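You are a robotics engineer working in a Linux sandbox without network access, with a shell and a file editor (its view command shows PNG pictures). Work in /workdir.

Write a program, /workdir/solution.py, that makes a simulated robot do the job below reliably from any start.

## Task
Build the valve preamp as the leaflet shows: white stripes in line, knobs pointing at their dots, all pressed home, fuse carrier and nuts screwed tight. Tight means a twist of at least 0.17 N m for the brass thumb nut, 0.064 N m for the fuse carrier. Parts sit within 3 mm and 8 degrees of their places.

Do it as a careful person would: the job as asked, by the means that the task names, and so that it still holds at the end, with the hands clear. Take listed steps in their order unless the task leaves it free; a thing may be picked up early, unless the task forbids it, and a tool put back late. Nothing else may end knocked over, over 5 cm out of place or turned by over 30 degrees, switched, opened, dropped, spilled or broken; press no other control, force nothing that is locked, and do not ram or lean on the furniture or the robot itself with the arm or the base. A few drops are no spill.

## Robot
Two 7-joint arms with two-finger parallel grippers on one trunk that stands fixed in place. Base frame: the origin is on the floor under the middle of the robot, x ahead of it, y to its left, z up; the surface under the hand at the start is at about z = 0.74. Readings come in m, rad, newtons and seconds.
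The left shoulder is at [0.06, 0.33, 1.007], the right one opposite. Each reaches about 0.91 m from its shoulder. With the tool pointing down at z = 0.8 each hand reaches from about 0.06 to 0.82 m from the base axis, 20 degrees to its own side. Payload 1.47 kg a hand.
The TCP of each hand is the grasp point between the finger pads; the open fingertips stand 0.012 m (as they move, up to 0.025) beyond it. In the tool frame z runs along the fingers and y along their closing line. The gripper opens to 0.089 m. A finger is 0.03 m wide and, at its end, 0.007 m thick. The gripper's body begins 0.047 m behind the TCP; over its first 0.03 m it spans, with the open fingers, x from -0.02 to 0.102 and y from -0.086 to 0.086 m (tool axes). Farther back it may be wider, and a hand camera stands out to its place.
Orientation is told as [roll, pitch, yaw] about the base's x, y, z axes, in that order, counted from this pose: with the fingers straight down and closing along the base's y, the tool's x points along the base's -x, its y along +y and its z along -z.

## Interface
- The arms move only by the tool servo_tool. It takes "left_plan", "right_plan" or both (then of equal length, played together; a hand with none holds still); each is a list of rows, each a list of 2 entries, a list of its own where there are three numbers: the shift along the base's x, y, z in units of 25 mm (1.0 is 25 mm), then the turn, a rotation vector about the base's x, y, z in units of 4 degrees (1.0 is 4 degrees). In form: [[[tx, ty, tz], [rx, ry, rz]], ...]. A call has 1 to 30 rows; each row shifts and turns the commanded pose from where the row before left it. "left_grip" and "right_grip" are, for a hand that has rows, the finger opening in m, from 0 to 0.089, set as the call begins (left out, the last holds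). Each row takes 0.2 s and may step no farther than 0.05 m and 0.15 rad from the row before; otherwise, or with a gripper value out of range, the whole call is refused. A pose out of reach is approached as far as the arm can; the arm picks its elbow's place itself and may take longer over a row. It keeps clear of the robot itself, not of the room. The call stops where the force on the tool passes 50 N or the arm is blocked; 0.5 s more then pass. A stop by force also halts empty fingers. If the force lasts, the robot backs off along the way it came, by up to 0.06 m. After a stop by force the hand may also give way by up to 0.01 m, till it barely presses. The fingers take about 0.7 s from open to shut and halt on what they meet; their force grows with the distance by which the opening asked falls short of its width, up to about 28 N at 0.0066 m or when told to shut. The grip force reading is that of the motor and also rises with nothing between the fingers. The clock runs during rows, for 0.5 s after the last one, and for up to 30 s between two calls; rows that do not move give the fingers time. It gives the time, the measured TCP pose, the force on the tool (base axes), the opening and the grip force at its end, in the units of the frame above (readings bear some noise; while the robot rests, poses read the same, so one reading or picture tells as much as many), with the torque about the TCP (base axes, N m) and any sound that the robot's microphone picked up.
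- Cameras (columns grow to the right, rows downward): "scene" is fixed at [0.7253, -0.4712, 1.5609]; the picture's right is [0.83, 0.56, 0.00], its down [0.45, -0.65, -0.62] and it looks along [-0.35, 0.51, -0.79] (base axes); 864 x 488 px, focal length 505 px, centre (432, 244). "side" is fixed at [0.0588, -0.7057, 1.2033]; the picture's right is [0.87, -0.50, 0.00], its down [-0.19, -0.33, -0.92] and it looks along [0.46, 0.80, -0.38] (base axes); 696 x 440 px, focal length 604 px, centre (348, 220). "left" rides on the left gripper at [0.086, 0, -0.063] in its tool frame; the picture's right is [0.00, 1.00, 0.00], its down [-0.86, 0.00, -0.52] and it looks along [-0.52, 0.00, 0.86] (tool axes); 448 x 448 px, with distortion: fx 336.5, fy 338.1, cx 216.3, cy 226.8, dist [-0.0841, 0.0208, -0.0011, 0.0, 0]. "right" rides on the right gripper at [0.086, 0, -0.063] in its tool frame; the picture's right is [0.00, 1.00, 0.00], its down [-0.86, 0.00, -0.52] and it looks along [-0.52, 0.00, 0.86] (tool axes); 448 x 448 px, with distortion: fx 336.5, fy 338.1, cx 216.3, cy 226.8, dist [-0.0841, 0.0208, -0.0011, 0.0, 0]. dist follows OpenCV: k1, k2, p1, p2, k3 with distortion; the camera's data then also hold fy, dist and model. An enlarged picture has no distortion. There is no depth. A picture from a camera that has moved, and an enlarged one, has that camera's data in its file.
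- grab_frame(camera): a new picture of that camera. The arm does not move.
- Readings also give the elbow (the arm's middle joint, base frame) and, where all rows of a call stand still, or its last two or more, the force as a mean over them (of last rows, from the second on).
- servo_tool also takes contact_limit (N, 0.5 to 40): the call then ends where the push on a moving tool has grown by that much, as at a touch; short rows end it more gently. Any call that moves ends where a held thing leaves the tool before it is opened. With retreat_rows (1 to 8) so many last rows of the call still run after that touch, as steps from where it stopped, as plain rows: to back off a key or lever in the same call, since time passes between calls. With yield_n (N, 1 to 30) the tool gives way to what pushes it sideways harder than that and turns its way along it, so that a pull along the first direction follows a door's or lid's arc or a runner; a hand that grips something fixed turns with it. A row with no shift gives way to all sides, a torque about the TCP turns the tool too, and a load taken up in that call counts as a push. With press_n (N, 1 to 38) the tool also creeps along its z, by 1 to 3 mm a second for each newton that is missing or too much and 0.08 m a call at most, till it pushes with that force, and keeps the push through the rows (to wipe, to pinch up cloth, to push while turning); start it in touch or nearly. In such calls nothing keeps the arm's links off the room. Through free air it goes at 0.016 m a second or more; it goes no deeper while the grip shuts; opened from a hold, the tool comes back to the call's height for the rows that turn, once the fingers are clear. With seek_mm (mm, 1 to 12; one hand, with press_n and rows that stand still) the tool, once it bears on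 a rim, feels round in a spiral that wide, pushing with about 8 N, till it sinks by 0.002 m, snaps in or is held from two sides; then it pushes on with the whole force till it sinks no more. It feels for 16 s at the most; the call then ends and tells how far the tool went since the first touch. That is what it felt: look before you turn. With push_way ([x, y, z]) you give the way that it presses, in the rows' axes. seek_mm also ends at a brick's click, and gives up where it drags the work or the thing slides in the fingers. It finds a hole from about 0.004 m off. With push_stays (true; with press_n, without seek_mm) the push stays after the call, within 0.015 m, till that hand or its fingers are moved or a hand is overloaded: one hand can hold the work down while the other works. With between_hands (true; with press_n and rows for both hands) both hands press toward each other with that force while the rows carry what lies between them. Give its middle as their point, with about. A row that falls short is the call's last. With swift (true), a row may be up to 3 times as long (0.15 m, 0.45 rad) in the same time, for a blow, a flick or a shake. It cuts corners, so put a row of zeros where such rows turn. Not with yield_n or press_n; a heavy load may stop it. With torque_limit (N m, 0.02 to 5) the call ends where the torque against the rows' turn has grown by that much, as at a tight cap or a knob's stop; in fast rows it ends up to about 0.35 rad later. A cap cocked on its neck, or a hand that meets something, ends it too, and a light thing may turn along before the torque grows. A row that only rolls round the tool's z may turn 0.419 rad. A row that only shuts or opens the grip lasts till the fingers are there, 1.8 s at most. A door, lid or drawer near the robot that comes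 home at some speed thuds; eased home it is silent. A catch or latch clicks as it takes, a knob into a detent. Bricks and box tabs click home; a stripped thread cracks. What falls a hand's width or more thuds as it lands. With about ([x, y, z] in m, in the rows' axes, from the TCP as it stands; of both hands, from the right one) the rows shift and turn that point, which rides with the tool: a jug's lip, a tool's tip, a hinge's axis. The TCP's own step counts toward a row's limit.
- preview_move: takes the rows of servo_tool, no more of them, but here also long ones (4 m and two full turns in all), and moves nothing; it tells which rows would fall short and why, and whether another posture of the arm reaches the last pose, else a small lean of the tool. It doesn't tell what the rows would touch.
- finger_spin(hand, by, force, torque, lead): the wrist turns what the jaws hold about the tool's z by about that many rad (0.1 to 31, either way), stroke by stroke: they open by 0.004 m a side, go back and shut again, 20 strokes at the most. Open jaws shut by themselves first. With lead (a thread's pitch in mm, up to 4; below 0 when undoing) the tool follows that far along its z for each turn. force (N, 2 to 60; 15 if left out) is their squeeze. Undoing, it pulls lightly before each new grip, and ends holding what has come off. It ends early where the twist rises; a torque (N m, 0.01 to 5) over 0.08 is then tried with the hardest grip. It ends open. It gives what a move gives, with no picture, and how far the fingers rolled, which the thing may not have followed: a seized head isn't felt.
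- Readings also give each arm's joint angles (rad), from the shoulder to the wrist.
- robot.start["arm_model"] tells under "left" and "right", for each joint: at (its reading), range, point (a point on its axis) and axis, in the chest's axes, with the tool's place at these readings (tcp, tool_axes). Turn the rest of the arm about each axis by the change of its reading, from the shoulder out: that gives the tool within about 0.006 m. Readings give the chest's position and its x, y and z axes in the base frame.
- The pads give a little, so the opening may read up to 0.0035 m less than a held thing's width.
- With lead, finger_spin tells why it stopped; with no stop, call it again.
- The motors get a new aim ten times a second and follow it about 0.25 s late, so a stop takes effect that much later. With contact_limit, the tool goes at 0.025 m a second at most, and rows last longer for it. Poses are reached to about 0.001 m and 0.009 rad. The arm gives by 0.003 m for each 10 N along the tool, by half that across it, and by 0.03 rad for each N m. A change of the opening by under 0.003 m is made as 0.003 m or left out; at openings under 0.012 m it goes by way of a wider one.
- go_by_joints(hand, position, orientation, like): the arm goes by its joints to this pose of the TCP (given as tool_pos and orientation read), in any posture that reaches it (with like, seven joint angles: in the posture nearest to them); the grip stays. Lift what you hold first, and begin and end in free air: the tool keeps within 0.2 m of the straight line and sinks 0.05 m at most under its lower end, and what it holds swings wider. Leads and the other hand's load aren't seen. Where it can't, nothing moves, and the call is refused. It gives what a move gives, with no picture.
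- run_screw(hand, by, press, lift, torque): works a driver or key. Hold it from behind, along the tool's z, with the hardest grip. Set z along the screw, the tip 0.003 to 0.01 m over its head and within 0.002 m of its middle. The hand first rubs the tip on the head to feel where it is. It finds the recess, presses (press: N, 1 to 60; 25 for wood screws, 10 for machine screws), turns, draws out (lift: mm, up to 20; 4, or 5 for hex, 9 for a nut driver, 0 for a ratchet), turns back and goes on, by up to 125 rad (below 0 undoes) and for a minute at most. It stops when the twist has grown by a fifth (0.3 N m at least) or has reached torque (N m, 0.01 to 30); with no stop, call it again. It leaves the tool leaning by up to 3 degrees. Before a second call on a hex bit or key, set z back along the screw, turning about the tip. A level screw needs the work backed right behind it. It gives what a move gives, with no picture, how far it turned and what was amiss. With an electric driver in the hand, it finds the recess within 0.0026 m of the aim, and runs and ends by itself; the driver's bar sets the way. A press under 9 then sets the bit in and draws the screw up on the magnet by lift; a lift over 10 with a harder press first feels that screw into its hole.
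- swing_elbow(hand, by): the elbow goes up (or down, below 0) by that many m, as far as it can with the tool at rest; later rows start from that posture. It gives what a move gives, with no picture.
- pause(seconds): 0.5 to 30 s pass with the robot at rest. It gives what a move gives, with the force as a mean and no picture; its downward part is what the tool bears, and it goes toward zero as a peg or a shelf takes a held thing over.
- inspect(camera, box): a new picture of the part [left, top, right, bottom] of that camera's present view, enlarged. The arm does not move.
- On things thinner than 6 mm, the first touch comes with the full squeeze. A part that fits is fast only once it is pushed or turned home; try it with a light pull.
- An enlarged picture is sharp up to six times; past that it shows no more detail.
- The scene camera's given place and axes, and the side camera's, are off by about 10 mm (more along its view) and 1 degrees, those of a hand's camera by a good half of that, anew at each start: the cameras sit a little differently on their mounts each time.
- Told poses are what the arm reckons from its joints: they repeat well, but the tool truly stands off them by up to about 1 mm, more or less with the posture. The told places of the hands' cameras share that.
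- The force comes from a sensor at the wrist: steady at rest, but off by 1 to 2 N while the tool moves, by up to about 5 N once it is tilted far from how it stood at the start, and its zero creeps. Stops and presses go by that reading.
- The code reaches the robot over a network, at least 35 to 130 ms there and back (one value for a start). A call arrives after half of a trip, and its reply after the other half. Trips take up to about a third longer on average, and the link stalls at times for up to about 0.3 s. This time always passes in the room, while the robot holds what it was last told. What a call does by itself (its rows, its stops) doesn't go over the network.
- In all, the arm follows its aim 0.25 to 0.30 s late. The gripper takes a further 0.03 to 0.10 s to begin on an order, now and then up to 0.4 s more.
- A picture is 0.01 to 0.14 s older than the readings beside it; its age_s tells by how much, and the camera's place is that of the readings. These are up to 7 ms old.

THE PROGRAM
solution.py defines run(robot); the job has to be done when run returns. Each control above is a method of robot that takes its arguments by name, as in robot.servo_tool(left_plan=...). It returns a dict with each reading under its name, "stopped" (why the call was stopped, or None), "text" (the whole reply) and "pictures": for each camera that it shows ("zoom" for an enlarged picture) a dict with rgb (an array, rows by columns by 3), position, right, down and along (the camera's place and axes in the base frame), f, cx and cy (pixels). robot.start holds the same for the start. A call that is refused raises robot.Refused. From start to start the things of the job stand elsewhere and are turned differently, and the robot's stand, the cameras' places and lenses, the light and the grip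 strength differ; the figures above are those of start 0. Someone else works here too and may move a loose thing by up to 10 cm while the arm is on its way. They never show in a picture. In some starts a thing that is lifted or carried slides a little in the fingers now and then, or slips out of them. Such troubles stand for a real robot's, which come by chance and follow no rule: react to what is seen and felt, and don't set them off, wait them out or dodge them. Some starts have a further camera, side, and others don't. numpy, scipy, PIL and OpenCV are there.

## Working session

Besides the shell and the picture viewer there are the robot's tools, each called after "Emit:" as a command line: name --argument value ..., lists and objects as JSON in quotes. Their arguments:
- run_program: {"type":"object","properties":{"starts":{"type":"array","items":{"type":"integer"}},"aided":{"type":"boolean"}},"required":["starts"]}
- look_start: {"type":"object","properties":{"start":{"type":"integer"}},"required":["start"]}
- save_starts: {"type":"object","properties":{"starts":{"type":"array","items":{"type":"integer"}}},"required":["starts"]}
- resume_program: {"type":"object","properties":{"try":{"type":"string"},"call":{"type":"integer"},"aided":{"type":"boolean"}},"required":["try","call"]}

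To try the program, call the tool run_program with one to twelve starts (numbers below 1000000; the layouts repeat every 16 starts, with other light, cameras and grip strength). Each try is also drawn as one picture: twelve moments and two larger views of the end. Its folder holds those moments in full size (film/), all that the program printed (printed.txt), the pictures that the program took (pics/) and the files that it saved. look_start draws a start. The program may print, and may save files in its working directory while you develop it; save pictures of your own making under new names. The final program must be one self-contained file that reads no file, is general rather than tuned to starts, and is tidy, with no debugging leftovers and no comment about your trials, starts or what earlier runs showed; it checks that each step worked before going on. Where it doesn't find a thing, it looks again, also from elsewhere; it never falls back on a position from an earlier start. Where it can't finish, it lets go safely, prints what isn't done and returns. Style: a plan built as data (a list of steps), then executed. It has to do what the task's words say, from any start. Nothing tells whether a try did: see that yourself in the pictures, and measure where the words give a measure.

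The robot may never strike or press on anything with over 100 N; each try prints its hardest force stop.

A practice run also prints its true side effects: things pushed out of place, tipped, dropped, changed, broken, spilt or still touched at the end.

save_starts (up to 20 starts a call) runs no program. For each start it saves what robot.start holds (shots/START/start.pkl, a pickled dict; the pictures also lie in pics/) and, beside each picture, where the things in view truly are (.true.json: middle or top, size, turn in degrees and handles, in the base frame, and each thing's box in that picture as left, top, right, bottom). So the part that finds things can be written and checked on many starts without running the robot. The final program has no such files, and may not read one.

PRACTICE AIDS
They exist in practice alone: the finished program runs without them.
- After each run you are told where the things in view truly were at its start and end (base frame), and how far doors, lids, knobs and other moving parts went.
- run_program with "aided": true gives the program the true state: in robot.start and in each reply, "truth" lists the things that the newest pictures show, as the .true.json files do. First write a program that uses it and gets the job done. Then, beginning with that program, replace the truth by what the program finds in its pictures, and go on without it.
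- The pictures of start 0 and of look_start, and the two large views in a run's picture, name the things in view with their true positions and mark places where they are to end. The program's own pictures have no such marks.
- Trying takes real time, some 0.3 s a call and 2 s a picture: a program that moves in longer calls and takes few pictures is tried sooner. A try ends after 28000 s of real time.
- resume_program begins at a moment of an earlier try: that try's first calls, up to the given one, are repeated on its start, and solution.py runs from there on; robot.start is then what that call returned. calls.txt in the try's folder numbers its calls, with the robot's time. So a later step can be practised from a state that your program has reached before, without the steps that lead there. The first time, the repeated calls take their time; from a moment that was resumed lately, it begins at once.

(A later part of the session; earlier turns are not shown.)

View /workdir/v/a.png

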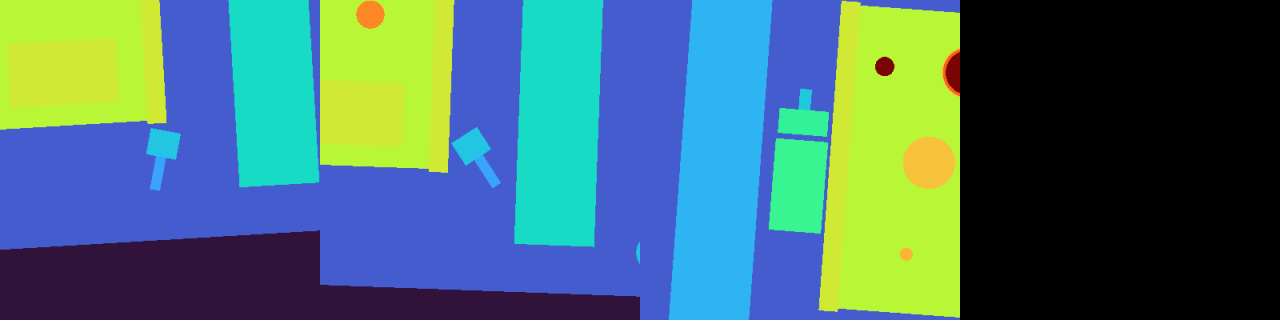

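```bash
cd /workdir/dev; export OMP_NUM_THREADS=1 OPENBLAS_NUM_THREADS=1; (python mc.py 200 230 0 > /tmp/mcA.txt 2>&1 &) ; (python mc.py 230 260 0 > /tmp/mcB.txt 2>&1 &); cat ../src/b_arm.py ../src/c_hand.py
```

```text
# ---------------------------------------------------------------- the arm and the room it needs

TABLE = 0.74
MAT = TABLE + 0.012
HOME_POSTURE = np.array([-0.5, -0.5, 0.0, 2.0, 0.0, 1.64, 0.0])
ARM_GIVE = 0.8 * MM  # for each newton of a push
FULL_OPENING = 0.089
PAD_HALF_WIDTH = 0.016
PAD_LENGTH = 0.037
CAMERA_MOUNT = frame(np.array([[0, 1, 0], [-0.8552, 0, -0.5183], [-0.5183, 0, 0.8552]]).T, (0.086, 0, -0.063))


class Arm:
    """Kinematics of one arm; follow() moves the joints the way the servo does."""

    def __init__(self, model, chest):
        self.at = np.array(model['at'])
        self.low, self.high = np.array(model['range']).T
        self.points = np.array(model['point'])
        self.axes = unit(np.array(model['axis']))
        self.tool = frame(np.array(model['tool_axes']).T, model['tcp'])
        self.chest = chest
        self.shoulder = point(chest, *self.points[0])

    def forward(self, q):
        """The tool's frame, and a point and the axis of each joint."""
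        R = rotation((q - self.at)[:, None] * self.axes)
        links = frame(R, self.points - (R @ self.points[..., None])[..., 0])
        links[0] = self.chest @ links[0]
        for j in range(1, 7):
            links[j] = links[j - 1] @ links[j]
        points = (links[:, :3, :3] @ self.points[..., None])[..., 0] + links[:, :3, 3]
        return links[-1] @ self.tool, points, (links[:, :3, :3] @ self.axes[..., None])[..., 0]

    def follow(self, q, poses, room):
        """The joints at the end of these tool poses, or None if the arm can't go that way."""
        low, high = np.minimum(self.low + 0.12, q - 0.03), np.maximum(self.high - 0.12, q + 0.03)
        forearm = []
        for goal in poses:
            for _ in range(6):
                T, points, axes = self.forward(q)
                error = np.r_[goal[:3, 3] - T[:3, 3], 0.3 * rotation_vector(goal[:3, :3] @ T[:3, :3].T)]
                if np.linalg.norm(error) < 1.5 * MM:
                    break
                J = np.c_[np.cross(axes, T[:3, 3] - points), 0.3 * axes]
                q = q + np.clip(J @ np.linalg.solve(J.T @ J + 1e-4 * np.eye(6), error), -0.2, 0.2)
            else:
                return None
            if np.any(q < low) or np.any(q > high):
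                return None
            forearm.append(np.linspace(points[3], points[5], 5))
        return None if room.overlap(np.array(forearm), 0.065).any() else q

    def spare_reach(self, T):
        """How much farther the arm could stretch, cross to the other arm's side, or come toward the arms' bases."""
        along = T[..., :3, 2]
        wrist, camera = T[..., :3, 3] - 0.247 * along, point(T, 0.09, 0, -0.08)
        axial = np.sum((wrist - self.shoulder) * along, -1)
        radial = distance(wrist - axial[..., None] * along, self.shoulder)
        side = np.sign(self.shoulder[1])
        crossing = 0.27 + np.minimum(side * wrist[..., 1], side * T[..., 1, 3])
        bases = [distance(np.abs(place[..., :2]), np.abs(self.shoulder[:2])) - 0.165 for place in (wrist, camera)]
        return np.min([0.649 - np.hypot(axial, radial - 0.076), crossing, wrist[..., 0] - 0.13, *bases], 0)


def finger_angle(opening):
    return np.arcsin((opening / 2 - 0.009) / 0.055)


def tip_depth(opening):
    """How far the fingertips stand beyond the TCP."""
    return 0.055 * np.cos(finger_angle(opening)) - 0.030


def grid(*axes):
    return np.stack(np.meshgrid(*axes, indexing='ij'), -1).reshape(-1, len(axes))


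def finger_balls(opening):
    """Rows of x, y, z, radius in the tool's frame that cover both fingers."""
    face, tip, bend = opening / 2, tip_depth(opening), finger_angle(opening) + 24.5 * DEG
    elbow = np.array([0, 0.035 + 0.052 * np.sin(bend), -0.091 + 0.052 * np.cos(bend), 0.009])
    finger = np.vstack([
        grid([-PAD_HALF_WIDTH, PAD_HALF_WIDTH], [face, face + 0.007], [tip], [0]),
        grid(np.linspace(-0.0125, 0.0125, 5), [face + 0.0035], [tip - 0.0035], [0.0035]),
        grid([-0.0125, 0.0125], [face + 0.0035], tip - np.array([0.012, 0.023, 0.035]), [0.0035]),
        grid([-0.0065, 0, 0.0065], [face + 0.010], tip - np.array([0.0135, 0.025, 0.037]), [0.0035]),
        np.linspace([0, face + 0.011, tip - 0.045, 0.009], elbow, 6),
        np.linspace(elbow, [0, 0.035, -0.091, 0.009], 4)[1:3]])
    return np.vstack([finger, finger * [1, -1, 1, 1]])


HOUSING_BALLS = np.vstack([
    grid([-0.015, 0, 0.015], np.linspace(-0.039, 0.039, 5), [-0.056], [0.013]),
    grid([-0.012, 0.012], [-0.03, 0, 0.03], [-0.085, -0.12], [0.023]),
    grid([-0.05], [-0.011, 0.011], [-0.088, -0.112], [0.011]),
    grid([0.082, 0.099], [-0.009, 0.009], [-0.08], [0.015]),
    [[0.094, 0, -0.072, 0.014], [0.094, 0, -0.092, 0.016], [0.06, 0, -0.105, 0.014]],
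    grid([0], [0], [-0.16, -0.2, -0.25], [0.055])])


def hand_balls(opening):
    return np.vstack([finger_balls(opening), HOUSING_BALLS])


def prism(T, half_x, half_y, top, rounding=0.0, slope=0.0):
    """A solid with upright sides, from the table up to a top that may rise along its x."""
    return [T[0, 3], T[1, 3], heading(T), half_x, half_y, rounding, top, slope]


STRAY_THINGS = prism(np.eye(4), 2, 2, MAT + 0.05)


class Room:
    """Everything on the table as prisms, so that the way straight up is always free."""

    def __init__(self, prisms):
        self.prisms = np.array(prisms, np.float32).reshape(-1, 8)

    def overlap(self, points, radius=0.0):
        """How far balls at these points would have to rise to be clear of everything."""
        shape = np.shape(points)[:-1]
        if not np.size(points):
            return np.zeros(shape)
        x, y, z = np.reshape(points, (-1, 3)).T.astype(np.float32)
        radius = np.broadcast_to(np.float32(radius), shape).ravel()
        bottom, widest = z - radius, radius.max()
        rise = np.maximum(np.float32(TABLE) - bottom, 0)
        reach = np.hypot(*self.prisms[:, 3:5].T) + self.prisms[:, 5] + widest
        close = np.all((self.prisms[:, :2] + reach[:, None] > [x.min(), y.min()])
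                       & (self.prisms[:, :2] - reach[:, None] < [x.max(), y.max()]), 1)
        for (cx, cy, yaw, half_x, half_y, rounding, top, slope), far in zip(self.prisms[close], reach[close]):
            k = np.flatnonzero((bottom < top + slope * (half_x + widest)) & (abs(x - cx) < far) & (abs(y - cy) < far))
            if len(k):
                c, s, dx, dy = np.cos(yaw), np.sin(yaw), x[k] - cx, y[k] - cy
                u, v = dx * c + dy * s, dy * c - dx * s
                gap = np.hypot(np.maximum(abs(u) - half_x, 0), np.maximum(abs(v) - half_y, 0)) - rounding
                bulge = np.sqrt(np.maximum(radius[k] ** 2 - np.maximum(gap, 0) ** 2, 0) * (1 + slope ** 2))
                needed = top + slope * np.clip(u, -half_x, half_x) + bulge - z[k]
                rise[k] = np.maximum(rise[k], needed * (gap <= radius[k]))
        return rise.reshape(shape)

    def height(self, points):
        """The height of what is uppermost at these places."""
        return self.overlap(points * [1, 1, 0])

    def lift(self, T, balls, margin):
        """How far each frame of T would have to rise for its balls (x, y, z, radius) to keep this margin."""
        return self.overlap(apply(T, balls[..., :3]), balls[..., 3] + margin).max(-1)

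    def in_sight(self, points, eye):
        """Which of the points can be seen from the eye."""
        steps = np.r_[0.003, 0.006, np.arange(0.01, 0.2, 0.008)][:, None, None]
        return self.overlap(points + np.minimum(steps, distance(eye, points)[:, None]) * unit(eye - points)).max(0) == 0


def straight(start, goal, step=0.03, turn=0.13, extra_yaw=0.0):
    """Tool poses from just after start to goal."""
    (yaw, lean), (goal_yaw, goal_lean) = yaw_and_lean(start), yaw_and_lean(goal)
    spin = wrap(goal_yaw - yaw) + extra_yaw
    count = int(max(distance(start[:3, 3], goal[:3, 3]) / step, (abs(spin) + distance(lean, goal_lean)) / turn)) + 1
    t = np.arange(1, count + 1) / count
    position = start[:3, 3] + t[:, None] * (goal[:3, 3] - start[:3, 3])
    return tool_pose(position, yaw + t * spin, lean + t[:, None] * (goal_lean - lean))


def route(arm, q, start, goal, balls, room):
    """Tool poses over the room's things from start to goal and the joints there, or None."""
    spin = wrap(yaw_and_lean(goal)[0] - yaw_and_lean(start)[0])
    middle = (start[:3, 3] + goal[:3, 3]) / 2
    inward = unit((arm.shoulder - middle) * [1, 0.5, 0])
    for bulge in (0, 0.08, -0.08, 0.16):
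        for extra_yaw in (0, -2 * np.pi * np.sign(spin)):
            line = np.concatenate([start[None], straight(start, goal, 0.02, 0.11, extra_yaw)])
            line = moved(line, bulge * np.sin(np.linspace(0, np.pi, len(line)))[:, None] * inward)
            lift = np.maximum(room.lift(line, balls, 0.018), Room([STRAY_THINGS]).lift(line, balls, 0))
            height = ndimage.maximum_filter1d(line[:, 2, 3] + lift, 3)
            line[:, 2, 3] = np.minimum(np.maximum.accumulate(height), np.maximum.accumulate(height[::-1])[::-1])
            corners = [start, *line, goal]
            poses = np.concatenate([straight(a, b) for a, b in zip(corners, corners[1:])])
            if arm.spare_reach(poses).min() > 0.005:
                end = arm.follow(q, poses, room)
                if end is not None:
                    return poses, end
    return None


# ---------------------------------------------------------------- moving a hand and taking pictures

class Trouble(Exception):
    """Something didn't go as planned; the step is tried again after a new look."""


class Link:
    """The robot, its newest readings, and whether a part was heard to snap home."""

    def __init__(self, robot):
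        self.robot = robot
        self.readings = robot.start
        self.snapped = False

    def call(self, control, **arguments):
        try:
            reply = getattr(self.robot, control)(**arguments)
        except self.robot.Refused as refusal:
            raise Trouble(f'{control} was refused: {refusal}') from None
        if 'left_tool_pos' in reply:
            self.readings = reply
        self.snapped |= bool(re.search(r'heard:.*snap', reply['text']))
        return reply


class Hand:
    """One arm with its gripper and camera."""

    def __init__(self, link, side):
        start = link.robot.start
        self.link, self.side = link, side
        self.arm = Arm(start['arm_model'][side], frame(np.array(start['chest axes']).T, start['chest position']))
        self.home = self.arm.forward(HOME_POSTURE)[0]
        self.lens = start['pictures'][side]
        self.mount_error = np.zeros(7)
        self.load = np.zeros((0, 4))
        self.failed_at = []

    def reading(self, name):
        return np.array(self.link.readings[f'{self.side}_{name}'])

    @property
    def pose(self):
        roll, pitch, yaw = self.reading('orientation')
        R = about_z(yaw) @ rotation([0, pitch, 0]) @ rotation([roll, 0, 0]) @ FINGERS_DOWN
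        return frame(R, self.reading('tool_pos'))

    @property
    def joints(self):
        return self.reading('joint angles')

    @property
    def opening(self):
        return float(self.reading('grip_width'))

    @property
    def balls(self):
        return np.vstack([hand_balls(self.opening), self.load])

    @property
    def torque(self):
        """The torque on the tool about the vertical."""
        return self.reading('wrist_torque')[2]

    def play(self, poses=(), grip=None, wait=0, rest=1, **options):
        """Goes through the poses after `wait` still rows and before `rest` more; gives the last reply."""
        way = [self.pose] * (wait + 1) + list(poses)
        way += way[-1:] * rest
        rows = [[((b[:3, 3] - a[:3, 3]) / 0.025).tolist(),
                 (rotation_vector(b[:3, :3] @ a[:3, :3].T) / (4 * DEG)).tolist()] for a, b in zip(way, way[1:])]
        if grip is not None:
            options[f'{self.side}_grip'] = float(np.clip(grip, 0, FULL_OPENING))
        for first in range(0, len(rows), 30):
            reply = self.link.call('servo_tool', **{f'{self.side}_plan': rows[first:first + 30]}, **options)
            if reply['stopped']:
                break
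        return reply

    def move(self, poses, **options):
        """A move through free air, which nothing should stop."""
        reply = self.play(poses, **options)
        if reply['stopped']:
            raise Trouble(f'the {self.side} hand was stopped: {reply["stopped"]}')
        if distance(self.pose[:3, 3], poses[-1][:3, 3]) > 0.008:
            raise Trouble(f'the {self.side} hand fell short')

    def settle(self, goal):
        """Takes out what is left of the error at a pose."""
        for _ in range(2):
            turn = rotation_vector(goal[:3, :3] @ self.pose[:3, :3].T)
            if distance(self.pose[:3, 3], goal[:3, 3]) < 0.6 * MM and np.linalg.norm(turn) < 0.4 * DEG:
                break
            self.move(straight(self.pose, goal, 0.012))

    def rise(self, height):
        """Goes straight up; an arm that was pushing needs a second go, as the first only unloads it."""
        goal = moved(self.pose, height * UP)
        reply = self.play(straight(self.pose, goal, 0.01))
        if reply['stopped']:
            raise Trouble(f'the {self.side} hand was stopped: {reply["stopped"]}')
        if distance(self.pose[:3, 3], goal[:3, 3]) > 0.003:
            self.move(straight(self.pose, goal, 0.01))

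    def grip(self, opening):
        self.play(grip=opening, rest=5)

    def push(self, force, travel):
        """Pushes down by this travel or with this force, giving way to the sides, and ends without load."""
        depths = np.linspace(0, travel + force * ARM_GIVE, 21)[1:, None]
        if not self.play(moved(self.pose, -depths * UP), rest=0, yield_n=1.5, contact_limit=force)['stopped']:
            self.play([moved(self.pose, 0.01 * UP)], contact_limit=0.5)

    def twist(self, turns, opening):
        """Grips, then turns by these angles about the vertical, letting what is gripped lead the tool."""
        poses = frame(about_z(turns) @ self.pose[:3, :3], self.pose[:3, 3])
        reply = self.play(poses, grip=opening, wait=4, yield_n=1.5)
        if reply['stopped']:
            raise Trouble(f'the {self.side} hand was stopped: {reply["stopped"]}')

    def feel(self, goal, limit, step=0.005):
        """Goes straight to the goal; True if a touch ended the move before it."""
        reply = self.play(straight(self.pose, goal, step), contact_limit=limit)
        if reply['stopped'] and 'force on the tool changed' not in reply['stopped']:
            raise Trouble(f'the {self.side} hand was stopped: {reply["stopped"]}')
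        return bool(reply['stopped'])

    def travel(self, goal, room, **options):
        way = route(self.arm, self.joints, self.pose, goal, self.balls, room)
        if way is None:
            raise Trouble(f'the {self.side} hand has no way there')
        self.move(way[0], **options)

    def park(self, room):
        """Brings the empty hand home, out of the other's way, with the arm in its usual posture."""
        if np.abs(self.joints - HOME_POSTURE).max() < 0.15:
            return
        way = route(self.arm, self.joints, self.pose, self.home, self.balls, room)
        if way:
            self.play(way[0])
        for outward in (0, 0.05, 0):
            if self.pose[2, 3] < 1.07:
                shift = outward * unit((self.pose[:3, 3] - self.arm.shoulder) * [1, 1, 0])
                self.play(straight(self.pose, moved(self.pose, shift if outward else (1.08 - self.pose[2, 3]) * UP)))
        if np.abs(self.joints - HOME_POSTURE).max() > 0.15:
            self.link.call('go_by_joints', hand=self.side, position=self.home[:3, 3].tolist(),
                           orientation=[0.0, 0.0, float(yaw_and_lean(self.home)[0])], like=HOME_POSTURE.tolist())

    def picture(self, box):
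        shot = self.link.call('inspect', camera=self.side, box=[int(edge) for edge in box])['pictures']['zoom']
        return View(shot, self)

    def zoom(self, target, size):
        """An enlarged picture of a square of this size round the target."""
        local = point(inverse(self.pose @ CAMERA_MOUNT @ small_motion(self.mount_error)), *target)
        width, focal = self.lens['rgb'].shape[1], self.lens['f']
        half = min(max(focal * size / 2 / local[2], width / 12), width / 2)
        centre = np.clip(local[:2] / local[2] * focal + (self.lens['cx'], self.lens['cy']), half, width - half)
        return self.picture(np.r_[centre - half, centre + half])

    def tiles(self):
        """The whole view in four enlarged pictures."""
        width = self.lens['rgb'].shape[1]
        return [self.picture(np.r_[corner, corner + 0.53 * width]) for corner in grid(*[[0, 0.47 * width]] * 2)]


def small_motion(x):
    return frame(rotation(x[3:6]), x[:3])


def viewing_pose(eye, target, yaw):
    """The tool pose near this yaw that puts the camera at the eye and aims it at the target."""
    upright = about_z(yaw) @ FINGERS_DOWN
    R = swing(upright @ CAMERA_MOUNT[:3, 2], unit(np.subtract(target, eye))) @ upright
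    return frame(R, eye - R @ CAMERA_MOUNT[:3, 3])
```

```bash
cd /workdir; cat src/a_geometry.py src/g_scene.py
```

```text
"""Builds the valve preamp shown on the leaflet with a two-armed robot.

The hand cameras are calibrated on the chassis, then used to find every part. Each step of
PLAN brings one part to its place, by way of other resting places where the part has to be
stood up or passed to the other arm, and is checked by touch, sound and sight.
"""
import re
from dataclasses import dataclass, replace
from itertools import chain

import cv2
import numpy as np
from scipy import ndimage

# ---------------------------------------------------------------- geometry

MM = 0.001
DEG = np.pi / 180
UP = np.array([0.0, 0.0, 1.0])
DOWN = [0.0, 0.0, -1.0]
FINGERS_DOWN = np.diag([-1.0, 1.0, -1.0])


def unit(v):
    return v / (np.linalg.norm(v, axis=-1, keepdims=True) + 1e-12)


def wrap(angle):
    return (angle + np.pi) % (2 * np.pi) - np.pi


def ramp(x, low, high):
    return np.clip((x - low) / (high - low), 0, 1)


def rotation(vector):
    """Rotation matrices of rotation vectors, of any leading shape."""
    v = np.asarray(vector, float)
    angle = np.linalg.norm(v, axis=-1)[..., None, None] + 1e-12
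    k = np.zeros(v.shape + (3,))
    k[..., 2, 1], k[..., 0, 2], k[..., 1, 0] = v[..., 0], v[..., 1], v[..., 2]
    k = (k - np.swapaxes(k, -1, -2)) / angle
    return np.eye(3) + np.sin(angle) * k + (1 - np.cos(angle)) * (k @ k)


def rotation_vector(R):
    """The inverse of rotation, for turns short of half a turn."""
    v = np.stack([R[..., 2, 1] - R[..., 1, 2], R[..., 0, 2] - R[..., 2, 0], R[..., 1, 0] - R[..., 0, 1]], -1)
    angle = np.arctan2(np.linalg.norm(v, axis=-1), np.trace(R, axis1=-2, axis2=-1) - 1)
    return unit(v) * angle[..., None]


def about_z(angle):
    return rotation(np.asarray(angle, float)[..., None] * UP)


def swing(a, b):
    """The shortest rotation that takes the unit vector a to b."""
    normal = np.cross(a, b) + [1e-9, 0, 0]
    angle = np.arctan2(np.linalg.norm(normal, axis=-1), np.sum(a * b, -1))
    return rotation(unit(normal) * angle[..., None])


def frame(R=np.eye(3), p=(0, 0, 0)):
    p = np.asarray(p, float)
    T = np.zeros(np.broadcast_shapes(R.shape[:-2], p.shape[:-1]) + (4, 4))
    T[..., :3, :3], T[..., :3, 3], T[..., 3, 3] = R, p, 1
    return T


def level(x, y, z, yaw):
    return frame(about_z(yaw), (x, y, z))


def inverse(T):
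    R = np.swapaxes(T[..., :3, :3], -1, -2)
    return frame(R, -(R @ T[..., :3, 3:])[..., 0])


def moved(T, shift):
    return frame(T[..., :3, :3], T[..., :3, 3] + shift)


def apply(T, points):
    """Points (n, 3) through one frame or a stack of frames."""
    return np.asarray(points) @ np.swapaxes(T[..., :3, :3], -1, -2) + T[..., None, :3, 3]


def point(T, *local):
    return T[..., :3, :3] @ np.array(local, float) + T[..., :3, 3]


def heading(T):
    return np.arctan2(T[..., 1, 0], T[..., 0, 0])


def distance(a, b):
    return np.linalg.norm(np.subtract(a, b), axis=-1)


def tool_pose(position, yaw, lean=(0, 0, 0)):
    """Fingers down, turned by yaw, then tilted by the level rotation vector lean."""
    return frame(rotation(lean) @ about_z(yaw) @ FINGERS_DOWN, position)


def yaw_and_lean(T):
    tilt = swing(-UP, T[..., :3, 2])
    return heading(np.swapaxes(tilt, -1, -2) @ T[..., :3, :3] @ FINGERS_DOWN), rotation_vector(tilt)


def tilt_of(T):
    """The angle of a tool's fingers from straight down."""
    return np.arccos(np.clip(-T[..., 2, 2], -1, 1))


# ---------------------------------------------------------------- the parts and the scene

def bar(a, b, facing, count):
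    """Points along a white mark that faces this way; it runs in the plane x = 0."""
    return np.c_[line(a, b, count)[:, :3] * MM, np.tile(facing, (count, 1))]


BASE_STRIPE = np.vstack([bar((0, -16, 15), (0, -16, 28), (0, -1, 0), 4), bar((0, -15.2, 28.7), (0, -15.8, 28.7), UP, 2)])
BODY_STRIPE = np.vstack([bar((0, -17.4, 25), (0, -17.4, 56), (0, -1, 0), 4), bar((0, -10, 59.3), (0, -16, 59.3), UP, 3)])
POINTER = bar((0, 3, 19), (0, 11, 19), UP, 5)
LIKELY = 0.44


@dataclass(eq=False)
class Kind:
    name: str
    shape: Turned
    count: int
    mark: np.ndarray = None
    spigot: float = 0.0

    def stances(self):
        """The ways it can rest on a level top: (tilt, height of its foot)."""
        shape = self.shape
        stances = [(90 * DEG, shape.radius)]
        if shape.dome is None:
            stances.append((np.pi, shape.length))
        if not self.spigot:
            stances.append((0.0, 0.0))
        elif self.spigot < 0.015:
            stances += [(25 * DEG, 1.5 * MM), (50 * DEG, 3 * MM), (100 * DEG, shape.radius + 9 * MM)]
        else:
            stances.append((108 * DEG, shape.radius + 9 * MM))
        return stances


# In the order in which they are sought, the plainest first; kinds that look alike are sought together.
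FAMILIES = [
    [Kind('guard', GUARD, 1)],
    [Kind('capacitor', CAPACITOR, 2, None, 0.010)],
    [Kind('transformer', TRANSFORMER, 1, BODY_STRIPE, 0.013)],
    [Kind('red knob', KNOBS['red'], 1, POINTER)],
    [Kind('blue knob', KNOBS['blue'], 1, POINTER)],
    [Kind('yellow knob', KNOBS['yellow'], 1, POINTER), Kind('nut', NUT, 2)],
    [Kind('large valve', LARGE_VALVE, 1, BASE_STRIPE, 0.013)],
    [Kind('can', CAN, 2)],
    [Kind('small valve', SMALL_VALVE, 2, BASE_STRIPE, 0.013)],
    [Kind('fuse carrier', FUSE, 1, None, 0.021)]]
KINDS = {kind.name: kind for family in FAMILIES for kind in family}


@dataclass(eq=False)
class Part:
    kind: Kind
    pose: np.ndarray
    marked: bool = False
    refitted: int = 0

    @property
    def upright(self):
        return self.pose[2, 2] > 0.997

    @property
    def middle(self):
        return point(self.pose, 0, 0, self.kind.shape.length / 2)


def find_mark(mark, T, views, room):
    """The turn about its own axis that puts a part's white mark where it is seen, and how plainly."""
    angles = np.arange(0, 360, 2) * DEG
    turned = T @ frame(about_z(angles))
    points, facing = apply(turned, mark[:, :3]), mark[:, 3:] @ np.swapaxes(turned[:, :3, :3], -1, -2)
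    evidence, weight = np.zeros(len(angles)), np.full(len(angles), 3.0)
    for view in views:
        left, centre, right = (view.sample(view.project(points + side * MM * turned[:, None, :3, 0])).min(-1)
                               for side in (-2.2, 0, 2.2))
        seen = view.shows(points.reshape(-1, 3), room).reshape(centre.shape)
        seen = seen * ramp(np.sum(facing * unit(view.eye - points), -1), 0.1, 0.4)
        evidence += (seen * np.clip(centre - np.maximum(left, right), -0.03, 0.2)).sum(1)
        weight += seen.sum(1)
    evidence = ndimage.gaussian_filter1d(evidence / weight, 1.5, mode='wrap')
    return angles[evidence.argmax()], evidence.max()


def overlap(a, b):
    """Whether two parts would be in the same place."""
    def core(part):
        inset = min(part.kind.shape.radius, part.kind.shape.length / 2)
        return apply(part.pose, np.linspace(inset, part.kind.shape.length - inset, 8)[:, None] * UP)

    return distance(core(a)[:, None], core(b)).min() < 0.7 * (a.kind.shape.radius + b.kind.shape.radius)


def sunk(drums, T, room, share):
    """Whether the drums' axis would come nearer to the room's things than this share of their radius."""
    low, high, radius = drums[drums[:, 1] - drums[:, 0] > 5 * MM].T
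    axis = np.linspace(low, high, 5)[1:4, :, None] * T[:3, 2] + T[:3, 3]
    return room.overlap(axis, share * np.minimum(radius, (high - low) / 4)).any()


def can_rest(part, room):
    if part.kind.shape is GUARD:
        return True
    drums = part.kind.shape.drums
    return not sunk(drums[1:] if part.kind.spigot and part.upright else drums, part.pose, room, 0.2)


def search_near(shape, T, lookouts, room, shift, turn):
    """The likeliest pose within this shift of T, and within this turn about the vertical, as a list."""
    turns = about_z(np.arange(-turn, turn + DEG, 3 * DEG)) @ T[:3, :3]
    middles = point(T, *shape.middle) + grid(*[np.arange(-shift, shift + MM, 1.5 * MM)] * 2, [0])
    return [pose for score, pose in search(shape, turns, middles, lookouts, room, 1)]


def hole_clue(T, views, room):
    """From -1 to 1: whether the pictures show the dark hole in the top of a can at T."""
    points = apply(T, np.vstack([ring(0, 0, 83, radius, 8)[:, :3] for radius in (3, 9)]) * MM)
    clues = [0.0]
    for view in views:
        if unit(view.eye - points[0]) @ T[:3, 2] > 0.25 and view.shows(points, room).all():
            inner, outer = np.median(view.sample(view.project(points)).mean(-1).reshape(2, -1), 1)
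            clues.append(2 * ramp(inner / outer, 0.9, 0.7) - 1)
    return np.sum(clues) / max(len(clues) - 1, 1)


def rate(kind, T, views, room):
    """The likeness of a part at T, with the clues that tell it from its upturned self and from its kin."""
    score = likeness(kind.shape, T, views, room)
    if kind.shape is CAN:
        score += 0.12 * hole_clue(T, views, room)
    if kind.shape is NUT or kind.mark is POINTER:
        pointer = ramp(find_mark(POINTER, T, views, room)[1], 0.02, 0.06)
        score += 0.1 * (pointer - (T[2, 2] > 0.9) * (1 - pointer) if kind.mark is POINTER else -pointer)
    return score


def examine(kind, T, views, room, spreads=(2, 1.4, 1, 0.7)):
    """Fits a part to the pictures, starting from T; gives its likeness and the part."""
    shape = kind.shape
    views = [view for view in views if view.shows(apply(T, shape.skin[::3]), None).any()]
    if not views:
        return 0.0, Part(kind, T)
    tilting = 0.01 if abs(T[2, 2]) > 0.995 else 0.08
    T = fit(shape, T, views, [3 * MM, 3 * MM, MM, tilting, tilting, 0.1], spreads, room)
    poses = [T] if kind.spigot or T[2, 2] > 0.9 else [T, T @ frame(rotation([np.pi, 0, 0]), shape.length * UP)]
    return max(((rate(kind, pose, views, room), Part(kind, pose)) for pose in poses), key=lambda entry: entry[0])


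@dataclass
class Scene:
    """Where everything is, as last seen; the poses of fitted parts are in the chassis's frame."""
    bench: np.ndarray
    chassis: np.ndarray
    loose: list
    fitted: list

    def room(self, without=None):
        def on(T, x, y, half_x, half_y, top, rounding=0, yaw=0.0, slope=0.0):
            return prism(T @ level(x * MM, y * MM, 0, yaw), half_x * MM, half_y * MM, MAT + top * MM, rounding * MM, slope)

        bench, chassis = self.bench, self.chassis
        prisms = [
            on(bench, 0, 95, 400, 265, 0),
            *[on(bench, x, y, 25, half, top) for x, y, half, top in RACKS],
            *[on(bench, 360, y, 25, 6, 14) for y in (-90, 90)],
            on(bench, 0, 233, 75, 212, 135, yaw=np.pi / 2, slope=1.8),
            on(bench, 0, 330, 212, 25, 270),
            on(chassis, 0, 0, 140, 95, 50),
            *[on(chassis, x, 0, 6, 97, 54) for x in (-146, 146)],
            on(chassis, 89, -62, 34, 20, 54),
            *[on(chassis, x, y, 0, 0, 64, 16.3) for x, y in OCTAL_SOCKETS],
            *[on(chassis, x, 0, 0, 0, 62, 14.7) for x in (-25, 40)],
            on(chassis, 100, 0, 0, 0, 74, 8.8),
            *[on(chassis, x, -58, 0, 0, 67, 4) for x in (-100, -45, 10)],
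            *[on(chassis, x, 58, 0, 0, top, radius) for x in (-122, 122) for top, radius in ((146, 6), (165, 3))]]
        for base, parts in ((np.eye(4), self.loose), (chassis, self.fitted)):
            prisms += [solid for part in parts if part is not without for solid in part.kind.shape.prisms(base @ part.pose)]
        return Room(prisms)

    def rack_poses(self, kind):
        """Where a part of this kind would stand in each hole of the racks that takes it."""
        return [self.bench @ frame(p=np.array(hole) * MM - kind.spigot * UP)
                for hole in RACK_HOLES if 0 < kind.spigot < hole[2] * MM]

    def guesses(self, kind, lookouts, bare, room):
        """Poses in which the pictures may show a part of this kind."""
        shape, guesses = kind.shape, self.rack_poses(kind)
        places = grid(np.arange(-0.56, 0.56, 0.0035), np.arange(-0.29, 0.42, 0.0035), [0])
        places = apply(self.bench, places[(np.abs(places[:, 0]) > 0.212) | (places[:, 1] < 0.16)])
        places[:, 2] = bare.height(places)
        places = places[(places[:, 2] < MAT + 0.068) & (room.height(places) == places[:, 2])]
        on_chassis = places[:, 2] > MAT + 0.04
        if shape is CAN:
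            guesses += [pose for _, pose in search(CAN_TOP, np.eye(3)[None], places + CAN_TOP.middle, lookouts, None, 3)]
        for region, count in ((places[~on_chassis], 3 + 3 * kind.count), (places[on_chassis], 2)):
            found = []
            for tilt, foot in kind.stances():
                turns = about_z(np.arange(0, 360, 15 if 0 < tilt < np.pi else 360) * DEG) @ rotation([0, tilt, 0])
                found += search(shape, turns, region + (foot + np.cos(tilt) * shape.middle[2]) * UP, lookouts, room, count)
            found.sort(key=lambda guess: -guess[0])
            for pose in [pose for score, pose in found if not sunk(shape.drums[[shape.main]], pose, room, 0.1)][:count]:
                guesses += search_near(shape, pose, lookouts, room, 6 * MM, 12 * DEG)
        return guesses

    def guard_guesses(self, lookouts):
        """Poses in which the pictures may show the guard: near its rests first, then anywhere."""
        turns = about_z(np.arange(0, 180, 3) * DEG)
        for left, height in ((0.28, 0.010), (-0.5, 0.010), (-0.5, 0.0), (-0.5, -0.012), (-0.5, 0.024)):
            places = apply(self.bench, grid(np.arange(left, 0.5, 0.004), np.arange(-0.2, 0.2, 0.004), [height]))
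            for score, pose in search(GUARD, turns, places + GUARD.middle, lookouts, None, 1):
                yield pose

    def missing(self, kind):
        return kind.count - sum(part.kind is kind for part in self.fitted + self.loose)

    def find_parts(self, lookouts):
        """Finds anew all the parts that aren't fitted yet."""
        before, self.loose = self.loose, []
        bare = self.room()
        views = [view for lookout in lookouts for view in lookout.views]

        def candidates(kind, room):
            for old in before:
                if old.kind is kind:
                    yield examine(kind, old.pose, views, room)
            for pose in self.guard_guesses(lookouts) if kind.shape is GUARD else self.guesses(kind, lookouts, bare, room):
                score, part = examine(kind, pose, views, room)
                if can_rest(part, room):
                    yield score, part

        for family in FAMILIES:
            for _ in family:
                rated = chain(*[candidates(kind, self.room()) for kind in family if self.missing(kind)])
                for score, part in rated if family[0].shape is GUARD else sorted(rated, key=lambda entry: -entry[0]):
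                    if score > LIKELY and not any(overlap(part, other) for other in self.loose):
                        self.loose.append(part)
                        if not self.missing(part.kind):
                            break
```

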